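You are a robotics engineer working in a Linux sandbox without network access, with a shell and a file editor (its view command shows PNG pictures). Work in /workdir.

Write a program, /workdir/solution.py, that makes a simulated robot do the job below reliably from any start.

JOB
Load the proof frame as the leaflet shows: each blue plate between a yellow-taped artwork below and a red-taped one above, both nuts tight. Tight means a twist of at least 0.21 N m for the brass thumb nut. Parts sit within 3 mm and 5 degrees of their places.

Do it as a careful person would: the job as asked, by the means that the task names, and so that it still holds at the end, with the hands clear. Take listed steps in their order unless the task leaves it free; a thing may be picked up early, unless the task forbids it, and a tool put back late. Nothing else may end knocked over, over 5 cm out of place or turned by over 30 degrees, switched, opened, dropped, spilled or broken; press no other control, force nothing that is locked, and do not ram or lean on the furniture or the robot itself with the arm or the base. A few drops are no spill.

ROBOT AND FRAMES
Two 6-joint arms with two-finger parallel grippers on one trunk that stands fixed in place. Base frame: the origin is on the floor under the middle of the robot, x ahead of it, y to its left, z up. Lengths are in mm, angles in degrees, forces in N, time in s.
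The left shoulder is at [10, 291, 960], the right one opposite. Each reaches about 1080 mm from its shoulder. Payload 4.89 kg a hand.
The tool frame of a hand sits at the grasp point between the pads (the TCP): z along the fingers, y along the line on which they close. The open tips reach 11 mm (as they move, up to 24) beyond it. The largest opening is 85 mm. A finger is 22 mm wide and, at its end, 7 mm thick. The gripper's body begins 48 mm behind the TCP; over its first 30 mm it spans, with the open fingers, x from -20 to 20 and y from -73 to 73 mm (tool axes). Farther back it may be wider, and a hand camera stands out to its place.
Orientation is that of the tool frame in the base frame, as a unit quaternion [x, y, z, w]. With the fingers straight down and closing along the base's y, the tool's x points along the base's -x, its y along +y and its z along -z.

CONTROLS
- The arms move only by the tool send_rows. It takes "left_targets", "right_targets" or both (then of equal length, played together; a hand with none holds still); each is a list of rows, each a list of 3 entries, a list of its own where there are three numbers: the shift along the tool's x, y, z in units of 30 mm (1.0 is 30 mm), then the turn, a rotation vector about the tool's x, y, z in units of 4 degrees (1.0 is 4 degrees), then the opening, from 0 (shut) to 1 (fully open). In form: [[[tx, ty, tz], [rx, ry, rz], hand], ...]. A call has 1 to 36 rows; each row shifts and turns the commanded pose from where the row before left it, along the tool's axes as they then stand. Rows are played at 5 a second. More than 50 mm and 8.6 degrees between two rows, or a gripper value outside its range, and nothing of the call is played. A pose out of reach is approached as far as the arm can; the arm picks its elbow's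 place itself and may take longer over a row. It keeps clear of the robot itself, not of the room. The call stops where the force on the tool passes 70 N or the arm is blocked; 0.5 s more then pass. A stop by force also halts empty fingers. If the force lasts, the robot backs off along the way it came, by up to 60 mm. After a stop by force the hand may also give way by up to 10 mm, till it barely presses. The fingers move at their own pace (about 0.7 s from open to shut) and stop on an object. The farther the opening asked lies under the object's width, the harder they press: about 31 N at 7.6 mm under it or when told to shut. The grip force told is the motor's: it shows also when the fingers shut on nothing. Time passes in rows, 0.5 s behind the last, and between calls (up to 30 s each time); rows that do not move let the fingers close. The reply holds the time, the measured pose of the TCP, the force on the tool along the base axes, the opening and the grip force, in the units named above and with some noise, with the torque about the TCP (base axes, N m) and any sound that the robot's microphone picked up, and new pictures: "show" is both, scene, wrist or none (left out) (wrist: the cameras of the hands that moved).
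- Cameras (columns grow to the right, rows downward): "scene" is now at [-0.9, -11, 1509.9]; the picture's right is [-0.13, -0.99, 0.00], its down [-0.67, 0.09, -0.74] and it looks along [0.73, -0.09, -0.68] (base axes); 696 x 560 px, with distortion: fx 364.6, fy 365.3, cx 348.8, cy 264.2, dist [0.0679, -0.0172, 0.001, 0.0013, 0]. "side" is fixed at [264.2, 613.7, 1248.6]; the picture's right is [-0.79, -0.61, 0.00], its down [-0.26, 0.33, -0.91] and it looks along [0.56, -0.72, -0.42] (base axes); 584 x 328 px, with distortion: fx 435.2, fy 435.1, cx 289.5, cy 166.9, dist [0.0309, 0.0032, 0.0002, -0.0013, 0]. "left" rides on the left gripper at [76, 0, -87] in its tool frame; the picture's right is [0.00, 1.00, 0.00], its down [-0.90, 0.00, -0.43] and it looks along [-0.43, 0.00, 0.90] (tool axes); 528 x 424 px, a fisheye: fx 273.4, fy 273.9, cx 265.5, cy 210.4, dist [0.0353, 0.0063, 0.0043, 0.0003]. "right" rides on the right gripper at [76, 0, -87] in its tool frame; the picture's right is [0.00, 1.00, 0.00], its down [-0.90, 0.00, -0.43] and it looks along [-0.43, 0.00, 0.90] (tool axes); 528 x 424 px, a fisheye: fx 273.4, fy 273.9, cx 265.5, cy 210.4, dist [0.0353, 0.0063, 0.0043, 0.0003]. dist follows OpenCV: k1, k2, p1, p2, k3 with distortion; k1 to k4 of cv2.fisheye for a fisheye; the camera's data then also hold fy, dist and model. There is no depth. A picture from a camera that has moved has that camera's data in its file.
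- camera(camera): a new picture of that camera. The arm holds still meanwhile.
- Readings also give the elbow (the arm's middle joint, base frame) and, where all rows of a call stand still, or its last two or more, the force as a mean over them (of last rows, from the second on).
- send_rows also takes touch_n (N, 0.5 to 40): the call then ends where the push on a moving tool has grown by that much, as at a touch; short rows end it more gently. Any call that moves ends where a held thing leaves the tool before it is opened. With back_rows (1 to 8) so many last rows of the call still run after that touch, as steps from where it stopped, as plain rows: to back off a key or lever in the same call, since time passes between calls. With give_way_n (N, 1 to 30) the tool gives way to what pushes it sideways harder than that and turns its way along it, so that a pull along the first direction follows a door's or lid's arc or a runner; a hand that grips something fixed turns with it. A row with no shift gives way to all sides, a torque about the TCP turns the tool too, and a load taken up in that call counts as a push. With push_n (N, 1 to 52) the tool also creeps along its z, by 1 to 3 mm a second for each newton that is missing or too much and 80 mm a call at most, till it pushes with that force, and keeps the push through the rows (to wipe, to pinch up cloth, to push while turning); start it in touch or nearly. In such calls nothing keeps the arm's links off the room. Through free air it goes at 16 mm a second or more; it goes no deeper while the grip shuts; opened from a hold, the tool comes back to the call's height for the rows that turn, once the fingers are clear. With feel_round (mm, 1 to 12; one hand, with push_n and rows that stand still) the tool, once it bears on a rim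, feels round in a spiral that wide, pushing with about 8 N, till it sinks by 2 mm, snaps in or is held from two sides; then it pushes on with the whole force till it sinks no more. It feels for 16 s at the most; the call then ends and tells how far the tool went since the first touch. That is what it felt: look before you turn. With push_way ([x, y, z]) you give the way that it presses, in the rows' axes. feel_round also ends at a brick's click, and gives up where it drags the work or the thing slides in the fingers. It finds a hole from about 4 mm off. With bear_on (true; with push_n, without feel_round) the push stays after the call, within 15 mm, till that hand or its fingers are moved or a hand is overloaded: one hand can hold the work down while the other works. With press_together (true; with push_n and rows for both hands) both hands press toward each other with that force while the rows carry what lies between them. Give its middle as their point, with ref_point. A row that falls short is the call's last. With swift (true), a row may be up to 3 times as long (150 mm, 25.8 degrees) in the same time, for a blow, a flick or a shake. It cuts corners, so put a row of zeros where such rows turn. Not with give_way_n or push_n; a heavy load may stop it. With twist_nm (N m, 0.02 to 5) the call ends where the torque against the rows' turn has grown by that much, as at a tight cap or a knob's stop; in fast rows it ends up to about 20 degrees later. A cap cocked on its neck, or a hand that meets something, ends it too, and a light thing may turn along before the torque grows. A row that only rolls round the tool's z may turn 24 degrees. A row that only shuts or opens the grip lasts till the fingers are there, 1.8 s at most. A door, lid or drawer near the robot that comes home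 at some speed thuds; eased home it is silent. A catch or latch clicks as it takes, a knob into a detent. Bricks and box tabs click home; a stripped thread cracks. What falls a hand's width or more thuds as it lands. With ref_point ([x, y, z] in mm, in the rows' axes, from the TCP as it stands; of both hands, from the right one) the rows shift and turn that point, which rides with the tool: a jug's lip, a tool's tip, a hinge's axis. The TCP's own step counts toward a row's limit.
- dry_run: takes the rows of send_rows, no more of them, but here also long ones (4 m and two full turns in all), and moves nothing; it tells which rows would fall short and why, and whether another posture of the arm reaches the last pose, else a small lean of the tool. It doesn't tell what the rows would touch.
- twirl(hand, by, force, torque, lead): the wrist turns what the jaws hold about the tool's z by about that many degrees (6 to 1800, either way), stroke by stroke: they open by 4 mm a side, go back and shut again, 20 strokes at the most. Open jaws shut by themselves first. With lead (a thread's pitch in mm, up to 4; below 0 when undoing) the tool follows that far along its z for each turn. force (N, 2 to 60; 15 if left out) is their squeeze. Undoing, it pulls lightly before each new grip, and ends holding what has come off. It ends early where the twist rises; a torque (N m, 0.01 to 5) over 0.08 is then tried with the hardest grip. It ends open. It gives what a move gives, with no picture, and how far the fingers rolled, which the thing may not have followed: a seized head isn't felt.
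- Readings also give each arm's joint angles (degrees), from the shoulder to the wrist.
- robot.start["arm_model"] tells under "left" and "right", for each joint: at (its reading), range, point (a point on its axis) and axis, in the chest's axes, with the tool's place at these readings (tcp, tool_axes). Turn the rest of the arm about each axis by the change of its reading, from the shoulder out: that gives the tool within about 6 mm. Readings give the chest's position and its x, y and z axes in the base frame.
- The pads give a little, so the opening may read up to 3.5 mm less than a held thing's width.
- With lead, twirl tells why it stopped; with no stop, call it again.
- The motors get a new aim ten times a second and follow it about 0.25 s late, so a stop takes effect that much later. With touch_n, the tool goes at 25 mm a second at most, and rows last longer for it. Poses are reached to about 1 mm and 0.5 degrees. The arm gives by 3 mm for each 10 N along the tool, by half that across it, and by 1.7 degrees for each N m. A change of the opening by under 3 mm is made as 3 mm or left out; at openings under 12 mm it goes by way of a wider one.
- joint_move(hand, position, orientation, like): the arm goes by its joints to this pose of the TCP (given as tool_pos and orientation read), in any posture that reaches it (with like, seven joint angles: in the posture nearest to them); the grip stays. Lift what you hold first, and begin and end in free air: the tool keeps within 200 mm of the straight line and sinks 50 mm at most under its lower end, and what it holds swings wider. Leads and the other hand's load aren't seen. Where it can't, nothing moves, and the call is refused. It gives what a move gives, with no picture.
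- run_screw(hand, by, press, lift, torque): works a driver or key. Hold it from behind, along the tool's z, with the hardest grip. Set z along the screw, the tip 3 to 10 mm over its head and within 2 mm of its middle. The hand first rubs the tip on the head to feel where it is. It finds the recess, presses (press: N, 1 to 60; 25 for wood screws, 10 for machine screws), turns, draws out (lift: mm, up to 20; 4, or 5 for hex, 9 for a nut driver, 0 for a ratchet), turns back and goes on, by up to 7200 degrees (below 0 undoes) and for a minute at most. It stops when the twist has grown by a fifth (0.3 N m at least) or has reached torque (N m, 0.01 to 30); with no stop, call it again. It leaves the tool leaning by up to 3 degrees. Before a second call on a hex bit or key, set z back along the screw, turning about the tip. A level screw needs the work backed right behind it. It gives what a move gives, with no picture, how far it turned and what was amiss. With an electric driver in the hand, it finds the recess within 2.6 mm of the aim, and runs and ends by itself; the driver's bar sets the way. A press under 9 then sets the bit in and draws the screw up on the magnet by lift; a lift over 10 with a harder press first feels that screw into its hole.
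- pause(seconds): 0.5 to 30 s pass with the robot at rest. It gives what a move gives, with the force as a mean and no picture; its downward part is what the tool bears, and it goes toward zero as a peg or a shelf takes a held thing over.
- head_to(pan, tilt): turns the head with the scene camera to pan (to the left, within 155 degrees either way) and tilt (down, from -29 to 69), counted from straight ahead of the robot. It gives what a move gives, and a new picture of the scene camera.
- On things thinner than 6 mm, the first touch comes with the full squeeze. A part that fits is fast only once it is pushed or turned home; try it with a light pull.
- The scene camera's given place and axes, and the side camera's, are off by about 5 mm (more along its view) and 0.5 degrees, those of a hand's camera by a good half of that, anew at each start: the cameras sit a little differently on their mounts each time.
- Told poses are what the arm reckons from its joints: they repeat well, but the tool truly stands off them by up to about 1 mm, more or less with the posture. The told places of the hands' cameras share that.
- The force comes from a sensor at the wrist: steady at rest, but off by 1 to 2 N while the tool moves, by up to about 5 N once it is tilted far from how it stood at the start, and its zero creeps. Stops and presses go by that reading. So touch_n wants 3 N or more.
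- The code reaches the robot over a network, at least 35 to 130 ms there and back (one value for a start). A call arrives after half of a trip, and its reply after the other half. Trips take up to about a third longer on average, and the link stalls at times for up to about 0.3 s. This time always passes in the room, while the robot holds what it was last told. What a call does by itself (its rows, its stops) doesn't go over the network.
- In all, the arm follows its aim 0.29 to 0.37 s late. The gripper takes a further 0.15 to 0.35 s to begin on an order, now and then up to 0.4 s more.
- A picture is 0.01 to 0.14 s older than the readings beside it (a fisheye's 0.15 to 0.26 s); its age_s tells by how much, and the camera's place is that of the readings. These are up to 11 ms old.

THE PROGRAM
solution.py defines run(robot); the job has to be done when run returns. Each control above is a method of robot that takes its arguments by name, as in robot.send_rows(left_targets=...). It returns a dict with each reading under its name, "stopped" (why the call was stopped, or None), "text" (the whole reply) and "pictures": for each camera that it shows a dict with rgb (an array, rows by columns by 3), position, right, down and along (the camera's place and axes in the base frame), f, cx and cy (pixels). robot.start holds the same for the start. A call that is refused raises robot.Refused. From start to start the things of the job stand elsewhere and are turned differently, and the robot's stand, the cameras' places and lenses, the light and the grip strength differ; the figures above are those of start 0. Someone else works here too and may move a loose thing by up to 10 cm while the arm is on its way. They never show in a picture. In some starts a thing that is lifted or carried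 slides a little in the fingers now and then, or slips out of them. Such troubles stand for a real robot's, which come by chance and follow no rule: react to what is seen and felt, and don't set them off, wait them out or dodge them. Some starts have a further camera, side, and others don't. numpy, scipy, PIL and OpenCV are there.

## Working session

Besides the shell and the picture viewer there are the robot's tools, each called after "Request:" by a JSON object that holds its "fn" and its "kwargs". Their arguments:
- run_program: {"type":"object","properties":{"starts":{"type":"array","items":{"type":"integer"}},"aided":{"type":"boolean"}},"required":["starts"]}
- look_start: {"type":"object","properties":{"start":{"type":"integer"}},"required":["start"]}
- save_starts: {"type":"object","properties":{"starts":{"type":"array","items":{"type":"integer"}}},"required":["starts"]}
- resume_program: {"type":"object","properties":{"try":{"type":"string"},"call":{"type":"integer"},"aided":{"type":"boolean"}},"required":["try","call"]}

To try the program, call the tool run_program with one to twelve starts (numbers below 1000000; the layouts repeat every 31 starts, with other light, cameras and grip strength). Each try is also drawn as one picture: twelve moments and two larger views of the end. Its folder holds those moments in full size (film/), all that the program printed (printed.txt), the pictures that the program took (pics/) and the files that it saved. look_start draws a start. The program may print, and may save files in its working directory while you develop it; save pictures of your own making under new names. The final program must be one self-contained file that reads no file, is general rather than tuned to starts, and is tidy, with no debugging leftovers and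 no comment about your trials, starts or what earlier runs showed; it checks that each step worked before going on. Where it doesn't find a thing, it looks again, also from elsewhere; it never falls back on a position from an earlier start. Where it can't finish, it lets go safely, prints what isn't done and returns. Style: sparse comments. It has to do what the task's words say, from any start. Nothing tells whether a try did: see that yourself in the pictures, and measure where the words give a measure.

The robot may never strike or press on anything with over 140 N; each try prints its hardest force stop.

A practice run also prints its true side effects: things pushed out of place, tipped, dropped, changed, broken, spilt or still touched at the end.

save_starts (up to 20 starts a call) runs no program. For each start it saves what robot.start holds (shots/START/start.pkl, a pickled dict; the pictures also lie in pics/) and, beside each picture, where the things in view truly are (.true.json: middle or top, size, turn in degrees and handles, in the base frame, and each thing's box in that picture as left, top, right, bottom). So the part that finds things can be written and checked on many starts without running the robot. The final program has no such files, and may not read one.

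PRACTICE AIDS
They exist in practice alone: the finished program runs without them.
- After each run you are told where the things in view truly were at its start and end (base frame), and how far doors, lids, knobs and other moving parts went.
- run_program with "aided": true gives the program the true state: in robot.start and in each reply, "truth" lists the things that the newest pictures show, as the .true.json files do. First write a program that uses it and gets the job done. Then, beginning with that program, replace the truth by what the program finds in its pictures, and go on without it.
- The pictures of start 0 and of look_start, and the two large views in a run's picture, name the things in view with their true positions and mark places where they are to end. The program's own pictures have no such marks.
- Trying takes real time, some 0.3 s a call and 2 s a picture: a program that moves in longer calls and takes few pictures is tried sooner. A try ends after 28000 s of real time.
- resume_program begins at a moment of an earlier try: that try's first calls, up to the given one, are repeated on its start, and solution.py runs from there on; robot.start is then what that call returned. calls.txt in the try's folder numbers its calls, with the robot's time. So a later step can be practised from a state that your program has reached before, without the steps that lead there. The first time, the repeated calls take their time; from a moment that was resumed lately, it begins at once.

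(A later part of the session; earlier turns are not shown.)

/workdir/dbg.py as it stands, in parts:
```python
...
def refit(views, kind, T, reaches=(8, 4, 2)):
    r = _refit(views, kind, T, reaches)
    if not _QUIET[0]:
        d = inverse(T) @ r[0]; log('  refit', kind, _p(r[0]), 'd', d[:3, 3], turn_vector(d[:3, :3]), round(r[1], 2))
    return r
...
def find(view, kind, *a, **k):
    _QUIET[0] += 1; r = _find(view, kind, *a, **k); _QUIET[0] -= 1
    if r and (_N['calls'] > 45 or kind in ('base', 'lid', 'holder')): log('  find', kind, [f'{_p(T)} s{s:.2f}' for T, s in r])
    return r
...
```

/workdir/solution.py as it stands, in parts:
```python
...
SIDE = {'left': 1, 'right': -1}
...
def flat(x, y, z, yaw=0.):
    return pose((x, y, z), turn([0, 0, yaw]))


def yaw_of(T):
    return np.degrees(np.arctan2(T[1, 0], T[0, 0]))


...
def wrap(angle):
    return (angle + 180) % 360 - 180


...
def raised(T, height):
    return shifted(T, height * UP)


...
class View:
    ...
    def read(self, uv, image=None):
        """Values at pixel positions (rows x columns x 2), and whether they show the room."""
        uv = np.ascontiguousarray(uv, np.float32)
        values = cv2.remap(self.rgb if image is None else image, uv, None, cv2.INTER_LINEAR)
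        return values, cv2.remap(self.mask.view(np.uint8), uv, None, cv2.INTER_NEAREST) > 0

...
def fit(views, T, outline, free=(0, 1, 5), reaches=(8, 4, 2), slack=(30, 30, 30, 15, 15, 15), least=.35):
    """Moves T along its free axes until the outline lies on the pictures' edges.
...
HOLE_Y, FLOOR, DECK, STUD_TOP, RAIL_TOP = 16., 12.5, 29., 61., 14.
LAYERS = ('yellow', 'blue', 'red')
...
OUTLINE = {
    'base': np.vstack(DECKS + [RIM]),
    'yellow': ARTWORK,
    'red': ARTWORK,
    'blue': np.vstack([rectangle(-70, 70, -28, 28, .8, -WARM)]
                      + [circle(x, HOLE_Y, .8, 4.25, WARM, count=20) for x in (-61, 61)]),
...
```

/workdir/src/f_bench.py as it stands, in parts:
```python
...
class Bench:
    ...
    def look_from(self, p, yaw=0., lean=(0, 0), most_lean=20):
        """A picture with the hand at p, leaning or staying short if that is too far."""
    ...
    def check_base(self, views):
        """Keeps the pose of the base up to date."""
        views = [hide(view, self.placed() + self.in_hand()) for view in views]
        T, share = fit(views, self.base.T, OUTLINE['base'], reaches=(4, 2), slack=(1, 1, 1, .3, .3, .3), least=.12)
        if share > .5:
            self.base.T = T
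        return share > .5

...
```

```bash
cd /workdir && cat src/e_plan.py src/f_bench.py
```

```text
# ---------------------------------------------------------------- choosing grasps

# For each kind: the height of the pinch, the heights of the fingertips (both from its underside),
# and the jaws' play around it.
PINCH = {'yellow': (1.5, (-6, -3), (14, 7)), 'blue': (.5, (-6, -3), (14, 7)), 'red': (1.5, (-6, -3), (14, 7)),
         'lid': (4, (-4, -1), (14, 7)), 'pin': (27, (21,), (16,)), 'meter': (16, (11,), (18, 9)),
         'nut': (10, (4.5,), (18, 9))}
CLEAR_LIFT = 35.
Grasp = collections.namedtuple('Grasp', 'cost hand tool hold opening goal')


@functools.cache
def gripper_points(opening):
    """Points all over the gripper and its camera, in the tool frame."""
    camera = np.array(list(itertools.product((35, 100), (-22, 22), (-120, -72))), float)
    points = []
    for corners in gripper_blocks(opening) + [camera]:
        cube = corners.reshape(2, 2, 2, 3)
        counts = [int(norm(np.diff(cube, axis=axis)).max() / 8) + 2 for axis in range(3)]
        grid = np.einsum('ia,jb,kc,abcd->ijkd', *(np.linspace([1, 0], [0, 1], n) for n in counts), cube)
        skin = np.ones(counts, bool)
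        skin[1:-1, 1:-1, 1:-1] = False
        points.append(grid[skin])
    return np.vstack(points)


def top_points(thing):
    points = []
    for x0, x1, y0, y1, _, z in SOLID[thing.kind]:
        P = np.stack(np.meshgrid(np.arange(x0, x1 + .1, .7), np.arange(y0, y1 + .1, .7), z), -1).reshape(-1, 3)
        points.append(apply(thing.T, P[norm(P[:, :2]) <= x1] if thing.kind in ROUND else P))
    return points


class Relief:
    """The heights of things on a millimetre grid, widened by a tight and by a roomy margin."""

    def __init__(self, things):
        top = np.zeros((1400, 1800), np.float32)
        for P in itertools.chain(*map(top_points, things)):
            cells = self.cells(P)
            top[cells] = np.maximum(top[cells], P[:, 2])
        self.tight, self.roomy = (cv2.dilate(top, cv2.getStructuringElement(cv2.MORPH_ELLIPSE, (n, n))) for n in (5, 15))

    @staticmethod
    def cells(P):
        return tuple(np.clip(P[:, :2] + [.5, 1000.5], 0, [1399, 1799]).astype(int).T)

    def crowding(self, tool, opening, width):
        """The cost of having the hand here, with the jaws anywhere from width to opening."""
        P = apply(tool, np.vstack([gripper_points(round(opening)), gripper_points(round(width))]))
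        cells = self.cells(P)
        if (P[:, 2] - self.tight[cells]).min() < 1:
            return np.inf
        return 15. * ((P[:, 2] - self.roomy[cells]).min() < 1)

    def bears(self, thing):
        """Whether the thing's place is free."""
        return all(self.roomy[self.cells(P)].max() < thing.T[2, 3] + 2 for P in top_points(thing))


def strain(hand, tools, wall):
    """The cost of these tool poses for the arm, infinite where it can't take them."""
    spare = np.minimum(spare_reach(hand, tools), spare_reach(hand, tools, CLEAR_LIFT))
    roll = np.abs(np.degrees(np.arctan2(-tools[..., 1, 0], -tools[..., 0, 0])))
    possible = (spare > 3) & (wrist_of(tools)[..., 1] > wall) & (roll < 135)
    return np.where(possible, .04 * roll + .15 * np.maximum(20 - spare, 0), np.inf)


def grasps(thing, level):
    """Ways to take a thing: tool poses, the same in the thing's frame once gripped, openings and costs."""
    kind, T = thing.kind, thing.T
    _, width, height = SIZE[kind]
    pinch, depths, plays = PINCH[kind]
    sides = (0, 2, 4, 6, 9, 12, 16, 20, 25, 30, 35)
    if kind in ROUND:
        ranges = range(0, 360, 15), (0,), (0,), (0,)
    elif kind == 'lid':
        ranges = (0, 180), (0,), (-9, -6, -3, 0, 3, 6, 9), (-8, 0, 8)
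    else:
        ranges = (0, 180), (-35, -25, -12, 0, 12, 25, 35), (-8, -4, 0, 4, 8), (-58, -45, -30, -15, -7, 0, 7, 15, 30, 45, 58)
    flip, skew, forward, along, side, depth, play = (
        a.ravel().astype(float) for a in np.meshgrid(*ranges, np.unique([sides, np.negative(sides)]), depths, plays))
    R = (Rotation.from_euler('ZXY', np.stack([yaw_of(T) + flip + skew, forward, side], 1), degrees=True).as_matrix()
         @ DOWN)

    tip = tip_length(width)
    fingers = np.array([-.5, .5]) * width
    corners = R[:, 2, 1:2] * fingers + (R[:, 2, 2] * tip - 11 * np.abs(R[:, 2, 0]))[:, None]
    middle = apply(T, np.stack([along, 0 * along, 0 * along + pinch], 1))
    edges = (middle[:, 2] - pinch)[:, None] + T[2, 1] * np.cos(np.radians(flip))[:, None] * fingers
    z = np.maximum((edges + depth[:, None] - corners).min(1), level - corners.min(1))
    overlap = (edges + height - corners - z[:, None]).min(1)

    # The strip of the pads that meets the thing is centred on the pinch.
    across = np.linspace(-11, 11, 23)
    deep = ((middle[:, 2] - z)[:, None] - R[:, 2, :1] * across) / R[:, 2, 2:]
    meets = deep <= np.maximum(tip, deep.min(1, keepdims=True))
    x, d = ((meets * a).sum(1) / meets.sum(1) for a in (across, deep))
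    tools = np.tile(np.eye(4), (len(R), 1, 1))
    tools[:, :3, :3], tools[:, :3, 3] = R, middle - R[:, :, 0] * x[:, None] - R[:, :, 2] * d[:, None]
    tools[:, 2, 3] = z

    # Closing jaws square up a skewed sheet, and roll the thick lid parallel to themselves.
    settle = (Rotation.from_rotvec(-skew[:, None] * UP, degrees=True)
              * Rotation.from_rotvec((kind == 'lid') * (-forward * np.cos(np.radians(flip)))[:, None] * T[:3, 0], degrees=True))
    settled = tools.copy()
    settled[:, :3, :3] = settle.as_matrix() @ R
    settled[:, :3, 3] = middle + settle.apply(tools[:, :3, 3] - middle)

    slant = np.radians(np.abs(skew))
    openings = width / np.cos(slant) + np.where(np.abs(side) < 15, 22, 9) * np.tan(slant) + play
    cost = (np.abs(side) * np.where(R[:, 2, 0] < -.01, 1.3, 1) + 4 * np.abs(forward) + .4 * np.abs(along)
            + 1.5 * np.abs(skew) + 4 * (depth != depths[0]) + 6 * (play != plays[0]) + 30 * np.maximum(2.5 - overlap, 0))
    keep = (overlap > min(1.8, height - .5)) & (openings <= 85)
    return tools[keep], inverse(T) @ settled[keep], openings[keep], cost[keep]


def levelled(holds):
    """The holds as if the thing lay parallel to the closing line of the jaws."""
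    holds = np.array(holds)
    roll = np.arctan(holds[..., 2, 1] / holds[..., 1, 1])
    holds[..., :3, :] = Rotation.from_rotvec(np.multiply.outer(-roll, [1, 0, 0])).as_matrix() @ holds[..., :3, :]
    holds[..., 2, 3] += 28 * np.abs(np.sin(roll))
    return holds


# ---------------------------------------------------------------- getting round the bench

PARKED = {'left': hand_pose((450, 500, 1000)), 'right': hand_pose((340, -330, 860))}
CRUISE = 85.
COUNT = {'meter': 1, 'nut': 2, 'yellow': 2, 'blue': 2, 'red': 2}


class Bench:
    """What stands on the bench, and how the arms move and look above it."""

    def __init__(self, robot):
        self.robot = robot
        self.arms = {hand: Arm(robot, hand) for hand in HANDS}
        self.arm = self.arms['right']
        self.base = self.holder = None
        self.fixtures, self.loose, self.seated = [], [], []
        self.wall = -np.inf

    def placed(self):
        return [Thing(kind, self.base.T @ seat) for kind, seat in self.seated]

    def things(self):
        return [self.base] + self.fixtures + self.loose + self.placed()

    def in_hand(self):
        return [Thing(self.arm.held.kind, self.arm.carried())] if self.arm.held else []

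    def within_reach(self, T):
        T = shifted(T, [0, max(0, self.wall - 3 - wrist_of(T)[1]), 0])
        while spare_reach(self.arm.hand, T) < 1:
            back = (SHOULDER[self.arm.hand] - wrist_of(T)) * [1, 1, 0]
            T = shifted(T, 2 * back / norm(back))
        return T

    def follow(self, *goals, **options):
        """Moves along a route, bent inward where it leaves the arm's reach."""
        step = 30. if self.arm.held else 45.
        self.arm.move(*map(self.within_reach, self.arm.path(goals, step - 4, 7.)), step=step, **options)

    def cruising(self, T):
        return raised(T, max(0, self.arm.level + CRUISE - self.arm.lowest(T)))

    def rise(self):
        T = self.cruising(self.arm.aim)
        if T[2, 3] > self.arm.aim[2, 3] + 2:
            self.follow(T)

    def travel(self, goal, opening=None):
        """Up, across above everything on the bench, and gently down to the goal."""
        arm = self.arm
        self.rise()
        if opening is not None:
            arm.asked = opening
        over = self.cruising(goal)
        route = [over]
        if arm.held and abs(yaw_and_lean(over)[0] - yaw_and_lean(arm.aim)[0]) > 45:
            spot = np.r_[over[0, 3] - 50, over[1, 3], max(over[2, 3], arm.aim[2, 3])]
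            route = [pose(spot, arm.aim[:3, :3]), pose(spot, over[:3, :3]), over]
        if over[2, 3] > goal[2, 3] + 2:
            self.follow(*route)
            self.follow(goal, rest=2, touch_n=6)
        else:
            self.follow(*route, rest=2)

    def use(self, hand):
        if hand != self.arm.hand:
            self.travel(PARKED[self.arm.hand], 85)
            self.arm = self.arms[hand]
            self.base.T = raised(self.base.T, self.arm.level - self.base.T[2, 3])
        return self.arm

    def look_from(self, p, yaw=0., lean=(0, 0), most_lean=20):
        """A picture with the hand at p, leaning or staying short if that is too far."""
        back = (SHOULDER[self.arm.hand] - p)[:2]
        for extra in range(0, most_lean + 1, 5):
            T = hand_pose(p, yaw, lean + extra * back / norm(back))
            if spare_reach(self.arm.hand, T) > 3:
                break
        self.travel(T, None if self.arm.held else 85)
        return hide(self.arm.look(), self.in_hand())

    def sight_base(self):
        """The frame's base as the head camera sees it."""
        for pan, tilt in ((-12, 42), (-30, 42), (8, 42), (-12, 30)):
            view = View(self.robot.head_to(pan=pan, tilt=tilt)['pictures']['scene'])
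            found = find(view, 'base', BENCH, (820, -100), (250, 500), 3, .55, 3.)
            if found:
                return Thing('base', found[0][0])
        raise Trouble('the frame is not in sight')

    def calibrate(self):
        """Measures the hand camera's mount and the bench's height on the frame's base."""
        arm, side = self.arm, SIDE[self.arm.hand]
        for attempt in range(3):
            shots = [((-25, 10, 190), 0, 0), ((-25, 170, 190), 0, 0), ((0, 95, 115), -90, 0), ((0, 95, 115), 0, -20),
                     ((0, 95, 115), 90, 0)]
            views = [self.look_from(self.base.T[:3, 3] + (x - 20 * attempt, y * side, z), yaw, (lean, 0))
                     for (x, y, z), yaw, lean in shots]
            for T, _ in find(views[0], 'base', BENCH, self.base.T[:2, 3], 40 + 50 * attempt, 2, .4, 3.)[:1]:
                mount, T, share = calibrate(views, arm.mount, T, OUTLINE['base'])
                if share > .7:
                    arm.mount, arm.level, self.base.T = mount, T[2, 3], T
                    return
        raise Trouble(f'the {arm.hand} camera does not make out the frame')

    def check_base(self, views):
        """Keeps the pose of the base up to date."""
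        views = [hide(view, self.placed() + self.in_hand()) for view in views]
        T, share = fit(views, self.base.T, OUTLINE['base'], reaches=(4, 2), slack=(1, 1, 1, .3, .3, .3), least=.12)
        if share > .5:
            self.base.T = T
        return share > .5

    def find_base(self):
        for offset in ((-25, 0, 200), (-60, 80 * SIDE[self.arm.hand], 260)):
            view = self.look_from(self.base.T[:3, 3] + offset)
            if self.check_base([view]):
                return
            found = find(view, 'base', self.arm.level, self.base.T[:2, 3], 130, 3, .45, 3.)
            if found:
                self.base.T = found[0][0]
                return
        raise Trouble('the frame is not where it was')

    def scan(self, view):
        """Brings the list of loose parts up to date with a picture from high above."""
        centre = view.T[:2, 3] + (110, 0)
        for kind, count in COUNT.items():
            places = [thing.T for thing in self.placed() if thing.kind == kind]
            if len(places) == count:
                continue
            level = self.arm.level + 8 * (kind in LAYERS)
            found = [T for T, _ in find(view, kind, level, centre, (230, 300), 4, .62 if kind in ROUND else .74)
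                     if all(apart(T, place) > 10 for place in places)]
            for thing in [thing for thing in self.loose if thing.kind == kind]:
                in_view = view.colours(apply(thing.T, OUTLINE[kind][:, :3]))[1].all()
                if any(apart(T, thing.T) < 25 for T in found) or in_view and refit([view], kind, thing.T)[1] < .3:
                    self.loose.remove(thing)
            self.loose += [Thing(kind, T) for T in found]

    def known(self, kind):
        return [thing for thing in self.loose if thing.kind == kind]

    def find_lid(self, view):
        found = find(hide(view, [self.base]), 'lid', self.arm.level + RAIL_TOP, self.base.T[:2, 3] + (120, 0), (90, 140), 4, .55)
        self.loose += [Thing('lid', T) for T, _ in found[:1]]

    def survey_middle(self):
        """Finds the lid on its stand and the holder of the pins."""
        for offset in ((0, 0, 190), (-60, 50, 230), (30, -40, 170), (-90, 90, 200), (-20, 60, 260)):
            view = self.look_from(self.base.T[:3, 3] + offset)
            self.scan(view)
            if not self.known('lid'):
                self.find_lid(view)
            if not self.holder:
                for T, _ in find(hide(view, [self.base]), 'holder', self.arm.level, self.base.T[:2, 3], 260, 3, .78)[:1]:
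                    self.holder = Thing('holder', T)
            if self.holder and self.known('lid'):
                break
        else:
            raise Trouble('the lid or the pins are not in sight')
        lid = self.known('lid')[0].T
        stand = flat(*lid[:2, 3], self.arm.level, yaw_of(lid) + 180 * (lid[0, 1] < 0))
        self.fixtures += [self.holder, Thing('stand', stand), Thing('leaflet', stand @ LEAFLET_BEHIND_STAND)]
        self.loose += [Thing('pin', self.holder.T @ pose((x, 0, 0))) for x in SOCKETS]
        self.wall = stand[1, 3] - 265

    def survey_side(self):
        """Finds the sheets and their rack on the side of the arm in use."""
        side, racks = SIDE[self.arm.hand], []
        for x, y, z in ((-70, 270, 250), (30, 300, 230), (-30, 220, 200)):
            view = self.look_from(self.base.T[:3, 3] + (x, y * side, z), most_lean=5)
            self.scan(view)
            sheets = [thing for thing in self.loose if thing.kind in LAYERS and (thing.T - self.base.T)[1, 3] * side > 150]
            if sheets:
                centre = self.base.T[0, 3], np.median([thing.T[1, 3] for thing in sheets])
                opaque = [self.base] + self.known('blue')
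                racks.append(find_rack(hide(view, opaque), self.arm.level, centre, 0))
            if len(sheets) >= 3 and len(racks) >= 2:
                break
        T, share = max(racks, key=lambda f: f[1], default=(None, 0))
        if share > .25:
            self.fixtures.append(Thing('rack', T))

    def survey(self):
        for hand in HANDS:
            self.arm = self.arms[hand]
            self.travel(PARKED[hand], 85)
        self.base = self.sight_base()
        self.wall = self.base.T[1, 3] - 228
        self.calibrate()
        self.survey_middle()
        self.survey_side()
        self.use('left')
        self.calibrate()
        self.survey_side()

    def sweep(self, kind, near=None):
        """Looks for a part that has gone missing."""
        before = len(self.known(kind))
        spots = [] if near is None else [near[:2] + (-30, 0), near[:2] + (-90, 60)]
        spots += [self.base.T[:2, 3] + (x, y) for y in (-280, 0, 280) for x in (-130, 0)]
        for spot in spots:
            p = np.r_[spot, self.arm.level + 210]
            self.use(max(HANDS, key=lambda hand: spare_reach(hand, hand_pose(p)) + 60 * (hand == self.arm.hand)))
            view = self.look_from(p, most_lean=10)
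            self.find_lid(view) if kind == 'lid' else self.scan(view)
            if len(self.known(kind)) > before:
                return
        raise Trouble(f'a {NAME[kind]} is nowhere in sight')
```

```bash
cd /workdir && cat src/g_job.py dbg.py build.py
```

```text
# ---------------------------------------------------------------- the job

STEPS = [('meter', [(0, 0, FLOOR)]),
         ('pin', [(x, HOLE_Y, DECK - 16) for x in PIN_HOLES]),
         ('yellow', [(x, 0, DECK) for x in PEDESTALS]),
         ('blue', [(x, 0, DECK + 3) for x in PEDESTALS]),
         ('red', [(x, 0, DECK + 4) for x in PEDESTALS]),
         ('lid', [(0, 0, DECK + 7)]),
         ('nut', [(x, 0, STUD_TOP - 8.5) for x in STUDS])]
# How high above its seat a part may be let go, being well into its holes.
ENGAGED = {'meter': 4, 'pin': 8, 'yellow': 9, 'blue': 9, 'red': 8.5, 'lid': 6, 'nut': 4}
NUT_HOME = DECK + 15.5
TIGHT = .25
ATTEMPTS = 7


class Job(Bench):

    def relief(self, *without):
        return Relief([thing for thing in self.things() if thing not in without and thing.kind not in without])

    def ways_to_lie(self, kind, T, step=15):
        return [T @ flat(0, 0, 0, yaw) for yaw in (range(0, 360, step) if kind in ROUND else (0,))]

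    def best_grasp(self, thing, goals, exact, hands=HANDS, holding=False):
        """The cheapest way to take a thing and set it down at one of the goals, or None."""
        width = SIZE[thing.kind][1]
        here = self.relief(thing)
        there = self.relief(thing, *LAYERS) if exact and thing.kind in LAYERS else here
        goals, extra = np.array([T for T, _ in goals]), np.array([cost for _, cost in goals])
        best = Grasp(np.inf, *[None] * 5)
        for hand in hands:
            if holding:
                tools, holds, openings, costs = [self.arm.T], self.arm.hold[None], [width + 10], np.zeros(1)
                crowding = {0: 0.}
            else:
                tools, holds, openings, costs = grasps(thing, self.arms[hand].level)
                costs = costs + strain(hand, tools, self.wall) + 6 * (hand != self.arm.hand)
                crowding = {}
            if exact and thing.kind in LAYERS:
                costs = np.where(np.abs(holds[:, 2, 1]) < .1, costs, np.inf)
            rows = np.flatnonzero(np.isfinite(costs))
            ends = goals @ (holds[rows] if exact or thing.kind in ROUND else levelled(holds[rows]))[:, None]
            totals = costs[rows, None] + extra + strain(hand, ends, self.wall - 6 * holding)
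            for row, column in zip(*np.unravel_index(np.argsort(totals, axis=None), totals.shape)):
                i, total = rows[row], totals[row, column]
                if total >= best.cost:
                    break
                if i not in crowding:
                    crowding[i] = here.crowding(tools[i], openings[i], width)
                total += crowding[i]
                if total < best.cost:
                    total += there.crowding(ends[row, column], width + 10, width)
                if total < best.cost:
                    best = Grasp(total, hand, tools[i], holds[i], openings[i], goals[column])
        return best if best.hand else None

    def to_seat(self, thing, seat, **options):
        return self.best_grasp(thing, [(T, 0) for T in self.ways_to_lie(thing.kind, self.base.T @ seat)], True, **options)

    def to_rest(self, thing, seat, **options):
        """A way to a free spot from which the thing can go to its seat with a fresh grip."""
        kind, spots = thing.kind, []
        if kind in LAYERS:
            spots += [rack.T @ flat(x, 0, RAIL_TOP, yaw) for rack in self.fixtures if rack.kind == 'rack'
                      for x in range(-105, 106, 15) for yaw in (-90, 90)]
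        elif kind == 'lid':
            spots += [stand.T @ flat(0, y, RAIL_TOP, yaw) for stand in self.fixtures if stand.kind == 'stand'
                      for y in (0, -14) for yaw in (0, 180)]
        elif kind == 'pin':
            spots += [self.holder.T @ pose((x, 0, 0)) for x in SOCKETS]
        else:
            spots += [flat(self.holder.T[0, 3] + x, self.base.T[1, 3] + y, self.arm.level)
                      for x in (-45, -15, 15) for y in range(-240, 241, 30)]
        relief = self.relief(thing, *['holder'] * (kind == 'pin'))
        spots = [T for T in spots if relief.bears(Thing(kind, T))]
        for _ in range(8):
            goals = [(way, .05 * apart(T, self.base.T @ seat)) for T in spots for way in self.ways_to_lie(kind, T, 45)]
            grasp = goals and self.best_grasp(thing, goals, False, **options)
            if not grasp:
                break
            was, thing.T = thing.T, grasp.goal
            onward = self.to_seat(thing, seat)
            thing.T = was
            if onward:
                return grasp
            spots = [T for T in spots if apart(T, grasp.goal) > 20 or (T - grasp.goal)[0, 0] ** 2 + (T - grasp.goal)[1, 0] ** 2 > 3]
        return None

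    def plan(self, thing, seat):
        grasp = self.to_seat(thing, seat) or self.to_rest(thing, seat)
        if not grasp:
            raise Trouble(f'there is no way to take the {NAME[thing.kind]}')
        return grasp

    def inspect(self, thing, grasp):
        """Measures a thing from close by, with the hand that is to take it."""
        arm = self.use(grasp.hand)
        if thing.kind == 'lid':
            views = [self.look_from(apply(thing.T, (x, 0, 0)) + (-25, 0, 115), most_lean=30) for x in (-110, 110)]
            self.check_base(views)
        else:
            self.travel(raised(grasp.tool, 65), grasp.opening)
            views = [arm.look()]
        target = self.holder if thing.kind == 'pin' else thing
        T = target.T
        if thing.kind not in LAYERS:
            T = raised(T, arm.level + RAIL_TOP * (thing.kind == 'lid') - T[2, 3])
        T, share = refit(views, target.kind, T)
        if share < .6:
            if thing.kind != 'pin':
                self.loose.remove(thing)
            raise Trouble(f'the {NAME[thing.kind]} is not where it was')
        if thing.kind == 'pin':
            for pin in self.known('pin'):
                pin.T = T @ inverse(target.T) @ pin.T
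        target.T = facing_its_holes(views, T) if thing.kind == 'lid' else T

    def pinch_off_bench(self, grasp, width):
        """Closes the jaws with their tips gliding on the bench."""
        arm = self.arm
        growth = tip_length(width) - tip_length(grasp.opening)
        if not arm.feel(raised(nudge(grasp.tool, [0, 0, growth, 0, 0, 0]), -5), 3, 1):
            raise Trouble('the bench was not felt')
        touching = raised(arm.aim, .5)
        openings = np.repeat(np.arange(grasp.opening, width - 4, -3.2), 3)
        arm.play([nudge(touching, [0, 0, tip_length(grasp.opening) - tip_length(max(o, width)), 0, 0, 0]) for o in openings], openings)

    def take(self, thing, seat):
        """Looks at a thing, grips it and lifts it."""
        grasp = self.plan(thing, seat)
        for _ in range(3):
            self.inspect(thing, grasp)
            before, grasp = grasp, self.plan(thing, seat)
            if grasp.hand == before.hand:
                break
        arm, width = self.use(grasp.hand), SIZE[thing.kind][1]
        self.travel(raised(grasp.tool, CLEAR_LIFT), grasp.opening)
        on_bench = apply(grasp.tool, gripper_points(round(width)))[:, 2].min() < arm.level + 1.5
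        if arm.feel(raised(grasp.tool, 3 * on_bench), 5, 4):
            raise Trouble(f'something is in the way at the {NAME[thing.kind]}')
        if on_bench:
            self.pinch_off_bench(grasp, width)
        arm.grip(0, 5)
        if abs(arm.opening - width) > 4:
            raise Trouble(f'the grip missed the {NAME[thing.kind]}')
        # The jaws centre the thing; along them it stays where it was.
        slip = (inverse(grasp.tool) @ arm.T)[:3, 3] * [1, 0, 1]
        arm.held, arm.hold = thing, grasp.hold @ pose(slip)
        self.loose.remove(thing)
        self.follow(raised(arm.aim, 15), touch_n=12)
        self.rise()
        self.check_hold()

    def check_hold(self):
        """Measures how the held thing lies in the fingers. Returns the picture."""
        arm, kind = self.arm, self.arm.held.kind
        if abs(arm.opening - SIZE[kind][1]) > 5:
            raise Trouble(f'the {NAME[kind]} slipped out')
        view = arm.look()
        if kind in LAYERS:
            T, share = max((refit([view], kind, arm.carried(), reaches) for reaches in ((8, 4, 2), (30, 16, 8, 4, 2))),
                           key=lambda f: f[1])
            if share > .55:
                arm.hold = inverse(T) @ arm.T
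        return view

    def release(self):
        arm = self.arm
        thing, thing.T = arm.held, arm.carried()
        arm.grip(arm.opening + 10, 5)
        arm.held = None
        self.loose.append(thing)
        self.follow(raised(arm.aim, 65), rest=2)

    def set_aside(self, seat):
        arm = self.arm
        grasp = self.to_rest(arm.held, seat, hands=[arm.hand], holding=True)
        if not grasp:
            raise Trouble(f'there is no room for the {NAME[arm.held.kind]}')
        tool = grasp.goal @ (arm.hold if arm.held.kind in ROUND else levelled(arm.hold))
        self.travel(raised(tool, CLEAR_LIFT))
        arm.feel(raised(tool, -10), 4, 2)
        thing = arm.held
        self.release()
        thing.T = flat(*thing.T[:2, 3], grasp.goal[2, 3], yaw_of(thing.T))

    def insert(self, seat, grasp):
        """Lowers the held thing into its seat. False if it does not go in."""
        arm, kind = self.arm, self.arm.held.kind
        seat = inverse(self.base.T) @ grasp.goal

        def goal():
            return self.base.T @ seat @ arm.hold

        def height():
            return (arm.T - goal())[2, 3]

        self.travel(raised(goal(), CLEAR_LIFT))
        for spiral in (3.5, 6, 10):
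            if not self.check_base([self.check_hold()]):
                self.find_base()
                self.travel(raised(goal(), CLEAR_LIFT))
            if not self.to_seat(arm.held, seat, hands=[arm.hand], holding=True):
                return False
            self.follow(raised(goal(), 29), rest=2)
            arm.feel(raised(goal(), -3), 4.5, 2)
            if height() > (ENGAGED[kind] if kind in LAYERS else 2):
                arm.press(9, feel_round=spiral)
            if height() < ENGAGED[kind] and abs(arm.opening - SIZE[kind][1]) < 5:
                return True
            self.follow(raised(arm.aim, CLEAR_LIFT - height()))
            self.follow(raised(goal(), CLEAR_LIFT), rest=2)
        return False

    def lies_right(self, thing, seat):
        """Whether a part that has just been let go is seen in its seat."""
        T = self.base.T @ seat
        if thing.kind == 'pin':
            return True
        if thing.kind == 'lid':
            view = self.look_from(T[:3, 3] + (-50, 0, 155))
            T, share = fit([view], T, OUTLINE['lid'], (0, 1, 2, 4, 5))
        else:
            T, share = refit([self.arm.look()], thing.kind, T)
        error = inverse(self.base.T @ seat) @ T
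        if share > .5:
            thing.T = T
        ends = apply(error, [(x * SIZE[thing.kind][0], 0, 0) for x in (-.43, .43)])
        return share > .5 and norm(error[:2, 3]) < 2.5 and ends[:, 2].max() < 5.5

    def bring(self, kind, seats):
        """Brings one part to one of the seats, or a step nearer to it. Returns the seat that was filled."""
        if len(self.known(kind)) < len(seats):
            self.sweep(kind, self.last_seen)
        end = max if self.arm.hand == 'left' else min
        thing = end(self.known(kind), key=lambda thing: thing.T[1, 3])
        seat = end(seats, key=lambda seat: (self.base.T @ seat)[1, 3])
        self.last_seen = thing.T[:3, 3]
        self.take(thing, seat)
        grasp = self.to_seat(thing, seat, hands=[self.arm.hand], holding=True)
        if not (grasp and self.insert(seat, grasp)):
            self.set_aside(seat)
            return None
        self.release()
        if not self.lies_right(thing, seat):
            raise Trouble(f'the {NAME[kind]} is not in its seat')
        self.loose.remove(thing)
        self.seated.append((kind, seat))
        return seat

    def recover(self, seat):
        """Frees the hand after a trouble and looks round afresh."""
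        arm = self.arm
        if arm.held and abs(arm.opening - SIZE[arm.held.kind][1]) < 5:
            self.set_aside(seat)
        else:
            if arm.held:
                self.last_seen = arm.T[:3, 3]
            arm.held = None
            if arm.asked < arm.opening - 2 or arm.opening < 5:
                arm.grip(arm.opening + 10, 5)
        self.scan(self.look_from(np.r_[self.last_seen[:2] + (-40, 0), arm.level + 210], most_lean=10))

    def fill(self, kind, seats):
        seats, troubles = list(seats), 0
        self.last_seen = self.base.T[:3, 3] - (100, 0, 0)
        while seats:
            try:
                if troubles > ATTEMPTS:
                    break
                seat = self.bring(kind, seats)
                troubles += seat is None
                seats = [other for other in seats if other is not seat]
            except Trouble as trouble:
                print(f'Trying again: {trouble}')
                troubles += 1
                try:
                    self.recover(seats[0])
                except Trouble as trouble:
                    print(f'Trying again: {trouble}')
        if seats:
            raise Trouble(f'a {NAME[kind]} would not go into its seat')

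    def over_nut(self, seat):
        """The hand, and its most upright pose, for turning a nut."""
        p = apply(self.base.T @ seat, (0, 0, 4.5 + tip_length(SIZE['nut'][1])))
        for lean in range(12):
            for hand in sorted(HANDS, key=lambda hand: hand != self.arm.hand):
                back = (SHOULDER[hand] - p)[:2]
                T = nudge(hand_pose(p - 18 * UP, 0, lean * back / norm(back)), [0, 0, -18, 0, 0, 0])
                if spare_reach(hand, T, 12) > 3:
                    return hand, T
        raise Trouble('a stud is out of reach')

    def tighten(self, seat):
        """Runs a nut down and proves its twist."""
        hand, T = self.over_nut(seat)
        arm = self.use(hand)
        self.travel(raised(T, CLEAR_LIFT), 44)
        self.check_base([arm.look()])
        hand, T = self.over_nut(seat)
        self.follow(raised(T, 20), rest=1)
        if arm.feel(T, 5, 4):
            raise Trouble('something is in the way at a thumb nut')
        home = T[2, 3] - seat[2, 3] + NUT_HOME
        for _ in range(8):
            arm.command('twirl', hand=hand, by=1080, lead=1.25, torque=.2)
            arm.asked = arm.opening
            if arm.stopped or arm.T[2, 3] < home + 1:
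                T = raised(T, max(arm.T[2, 3], home) - T[2, 3])
                arm.move(T, rest=1)
                twist = self.wrench()
                if twist > TIGHT:
                    arm.grip(44, 5)
                    self.rise()
                    return
        raise Trouble('a thumb nut does not get tight')

    def wrench(self):
        """Turns the nut with the hardest grip. Returns the twist that it bore."""
        arm = self.arm
        arm.grip(0, 6)
        if abs(arm.opening - SIZE['nut'][1]) > 4:
            raise Trouble('the thumb nut is not on its stud')
        rest = arm.moment @ arm.T[:3, 2]
        twist = 0.
        for _ in range(6):
            arm.play([nudge(arm.aim, [0, 0, 0, 0, 0, 2 * k]) for k in range(1, 6)])
            twist = max(twist, rest - arm.moment @ arm.T[:3, 2])
            if twist > .32:
                break
        arm.grip(44, 5)
        return twist

    def clear(self):
        """Lets go of whatever is held and takes the hands away."""
        for step in (lambda: self.arm.held and self.set_aside(pose()), lambda: self.arm.held and self.arm.feel(
                raised(self.arm.aim, -CRUISE - 20)), lambda: self.arm.grip(self.arm.opening + 10, 5)):
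            try:
                step()
            except Trouble:
                pass
        self.arm.held = None
        self.travel(PARKED[self.arm.hand], 85)


def run(robot):
    job = Job(robot)
    to_do = [f'{NAME[kind]}s' if len(places) > 1 else NAME[kind] for kind, places in STEPS] + ['tightening the nuts']
    try:
        job.survey()
        for kind, places in STEPS:
            job.fill(kind, [pose(p) for p in places])
            to_do.pop(0)
        for seat in [seat for kind, seat in job.seated if kind == 'nut'][::-1]:
            job.tighten(seat)
        to_do.pop(0)
    except Trouble as trouble:
        print(f'Stopped: {trouble}')
    job.clear()
    print('Not done: ' + ', '.join(to_do) if to_do else 'The frame is loaded and both nuts are tight.')


import time as _time, traceback as _tb, pickle as _pk
np.set_printoptions(precision=1, suppress=True, linewidth=200)
_LOG = []
_N = {'calls': 0, 'pics': 0, 'clock': 0}
def log(*a):
    line = f"[{_N['calls']} p{_N['pics']} {_N['clock']:.0f}s] " + ' '.join(str(x) for x in a)
    open('log.txt', 'a').write(line + '\n')
def _p(T): return f"{T[:3,3]} y{yaw_of(T):.1f} t{tilt_of(T):.1f}"
def _t(T):
    y, l = yaw_and_lean(T); return f"{T[:3,3]} y{y:.0f} l{l}"
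class _Robot:
    def __init__(s, r): s.r = r; s.start = r.start; s.Refused = r.Refused
    def __getattr__(s, name):
        def call(**kw):
            rep = getattr(s.r, name)(**kw); _N['calls'] += 1; _N['clock'] = rep.get('clock', _N['clock'])
            _N['pics'] += len(rep.get('pictures') or {})
            opts = {k: v for k, v in kw.items() if 'targets' not in k and k != 'push_way'}
            if rep.get('stopped') or name == 'twirl':
                h = kw.get('hand') or ('left' if 'left_targets' in kw else 'right')
                log('   ', name, opts, rep[h + '_tool_pos'], 'F', rep[h + '_force'], 'op', rep[h + '_opening'], str(rep.get('stopped'))[:110], rep.get('fingers rolled', ''))
            extra = [l for l in rep.get('text', '').split('\n') if any(w in l.lower() for w in ('sound', 'heard', 'thud', 'short', 'reach'))]
            if extra: log('    TEXT', extra)
            return rep
        return call
def _wrap(cls, name, after=None, before=None):
    f = getattr(cls, name)
    def g(self, *a, **k):
        if before: log(before(self, *a, **k))
        r = f(self, *a, **k)
        if after:
            s = after(self, r, *a, **k)
            if s: log(s)
        return r
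    setattr(cls, name, g)
_refit = refit
_QUIET = [0]
def refit(views, kind, T, reaches=(8, 4, 2)):
    r = _refit(views, kind, T, reaches)
    if not _QUIET[0]:
        d = inverse(T) @ r[0]; log('  refit', kind, _p(r[0]), 'd', d[:3, 3], turn_vector(d[:3, :3]), round(r[1], 2))
    return r
_find = find
def find(view, kind, *a, **k):
    _QUIET[0] += 1; r = _find(view, kind, *a, **k); _QUIET[0] -= 1
    if r and (_N['calls'] > 45 or kind in ('base', 'lid', 'holder')): log('  find', kind, [f'{_p(T)} s{s:.2f}' for T, s in r])
    return r
_wrap(Bench, 'calibrate', lambda s, r: f'calibrated {s.arm.hand} {s.arm.mount[:3,3]} base {_p(s.base.T)}')
_wrap(Bench, 'survey', lambda s, r: 'survey ' + '; '.join(f'{t.kind} {_p(t.T)}' for t in s.fixtures + s.loose if t.kind != 'pin'))
_wrap(Bench, 'check_base', lambda s, r, v: f'  base {r} {_p(s.base.T)}')
_wrap(Bench, 'sweep', None, lambda s, *a: f'SWEEP {a}')
_wrap(Job, 'plan', lambda s, g, t, seat: f'plan {t.kind} {_p(t.T)} -> {g.hand} c{g.cost:.0f} {_t(g.tool)} o{g.opening:.0f} hold{g.hold[:3,3]} goal {_p(g.goal)}')
_wrap(Job, 'take', lambda s, r, t, seat: f'  took {t.kind} op {s.arm.opening} hold {s.arm.hold[:3,3]}')
_wrap(Job, 'set_aside', None, lambda s, *a: 'SET ASIDE')
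_wrap(Job, 'recover', None, lambda s, *a: 'RECOVER')
def _ins(s, r, seat, g):
    if not s.arm.held: return
    e = inverse(g.goal) @ s.arm.carried(); return f'  insert {r} err {e[:3,3]} {turn_vector(e[:3,:3])}'
_wrap(Job, 'insert', _ins)
_wrap(Job, 'lies_right', lambda s, r, t, seat: f'  lies_right {t.kind} {r} {(inverse(s.base.T @ seat) @ t.T)[:3,3]}')
_wrap(Job, 'wrench', lambda s, r: f'  wrench {r:.3f} z {s.arm.T[2,3]:.1f}')
def _lk(s, v):
    with open('views.pkl', 'ab') as f: _pk.dump((_N['pics'], s.hand, s.T, s.mount, s.opening, s.held and s.held.kind, s.hold), f)
_wrap(Arm, 'look', _lk)
_T = Trouble.__init__
def _ti(self, *a): log('TROUBLE', *a); _T(self, *a)
Trouble.__init__ = _ti
_run = run
def run(robot):
    t0 = _time.time()
    try: _run(_Robot(robot))
    except Exception: log(_tb.format_exc()); raise
    finally: log('end', round(_time.time() - t0), 'cpu', round(_time.process_time()))
import glob,sys
out=sys.argv[1] if len(sys.argv)>1 else 'solution.py'
extra=sys.argv[2:]
open(out,'w').write(''.join(open(f).read() for f in sorted(glob.glob('src/[a-z]_*.py'))+extra).rstrip()+'\n')
```

View /workdir/start0/pics/000_scene.png

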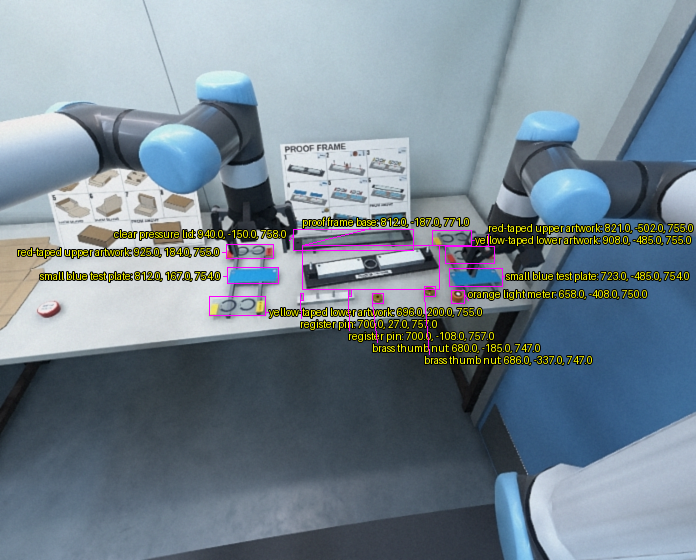

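```bash
cd /workdir && python - <<'EOF'
import re
def sub(path, old, new, count=1):
    s = open(path).read()
    assert s.count(old) >= 1, (path, old)
    open(path, 'w').write(s.replace(old, new, count))

sub('src/f_bench.py', '''            self.arm = self.arms[hand]
            self.base.T = raised(self.base.T, self.arm.level - self.base.T[2, 3])
        return self.arm
''', '''            self.arm = self.arms[hand]
            self.relevel()
        return self.arm

    def relevel(self):
        """Each arm reckons the bench's height a little differently."""
        rise = self.arm.level - self.base.T[2, 3]
        for thing in [self.base] + self.fixtures + self.loose:
            thing.T = raised(thing.T, rise)
''')
sub('src/f_bench.py', '''                    arm.mount, arm.level, self.base.T = mount, T[2, 3], T
                    return
''', '''                    arm.mount, arm.level = mount, T[2, 3]
                    self.relevel()
                    self.base.T = T
                    return
''')
sub('src/f_bench.py', '''        for offset in ((-25, 0, 200), (-60, 80 * SIDE[self.arm.hand], 260)):
            view = self.look_from(self.base.T[:3, 3] + offset)
            if self.check_base([view]):
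                return
            found = find(view, 'base', self.arm.level, self.base.T[:2, 3], 130, 3, .45, 3.)
            if found:
                self.base.T = found[0][0]
                return
        raise''', '''        side, last = SIDE[self.arm.hand], self.base.T
        for offset in ((-25, 0, 200), (-60, 80 * side, 260), (-110, 0, 150)):
            view = self.look_from(last[:3, 3] + offset)
            if self.check_base([view]):
                return
            for self.base.T, _ in find(view, 'base', self.arm.level, last[:2, 3], 130, 4, .25, 3.):
                if abs(wrap(yaw_of(self.base.T) - yaw_of(last))) > 90:
                    self.base.T = self.base.T @ flat(0, 0, 0, 180)
                if self.check_base([view], (8, 4, 2), .65):
                    return
            self.base.T = last
        raise''')
sub('src/f_bench.py', '''    def check_base(self, views):''', '''    def check_base(self, views, reaches=(4, 2), least=.5):''')
sub('src/f_bench.py', '''reaches=(4, 2), slack=(1, 1, 1, .3, .3, .3), least=.12)
        if share > .5:
            self.base.T = T
        return share > .5
''', '''(0, 1, 5), reaches, (1, 1, 1, .3, .3, .3), .12)
        if share > least:
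            self.base.T = T
        return share > least
''')
sub('src/g_job.py', '''        T = target.T
        if thing.kind not in LAYERS:
            T = raised(T, arm.level + RAIL_TOP * (thing.kind == 'lid') - T[2, 3])
        T, share = refit(views, target.kind, T)
        if share < .6:
''', '''        T, share = refit(views, target.kind, target.T)
        if share < .6:
            for T, _ in find(views[0], target.kind, target.T[2, 3], target.T[:2, 3], 30, least=.5)[:1]:
                T, share = refit(views, target.kind, T)
        if share < .6:
''')
sub('src/g_job.py', '''        T = self.base.T @ seat
        if thing.kind == 'pin':
            return True
        if thing.kind == 'lid':
            view = self.look_from(T[:3, 3] + (-50, 0, 155))
            T, share = fit([view], T, OUTLINE['lid'], (0, 1, 2, 4, 5))
''', '''        T = self.base.T @ seat
        if thing.kind == 'pin':
            return True
        if thing.kind == 'lid':
            view = self.look_from(T[:3, 3] + (-50, 0, 155))
            T, share = fit([view], T, OUTLINE['lid'], (0, 1, 2, 4, 5))
''')
sub('dbg.py', "lambda s, r, v: f'  base {r}", "lambda s, r, *v: f'  base {r}")
EOF
python build.py solution.py dbg.py && python -c "import ast;ast.parse(open('solution.py').read())" && git add -A src dbg.py build.py >/dev/null 2>&1; git commit -qm "first complete version" 2>&1 | tail -1
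```

```text
bash: line 248: git: command not found
```

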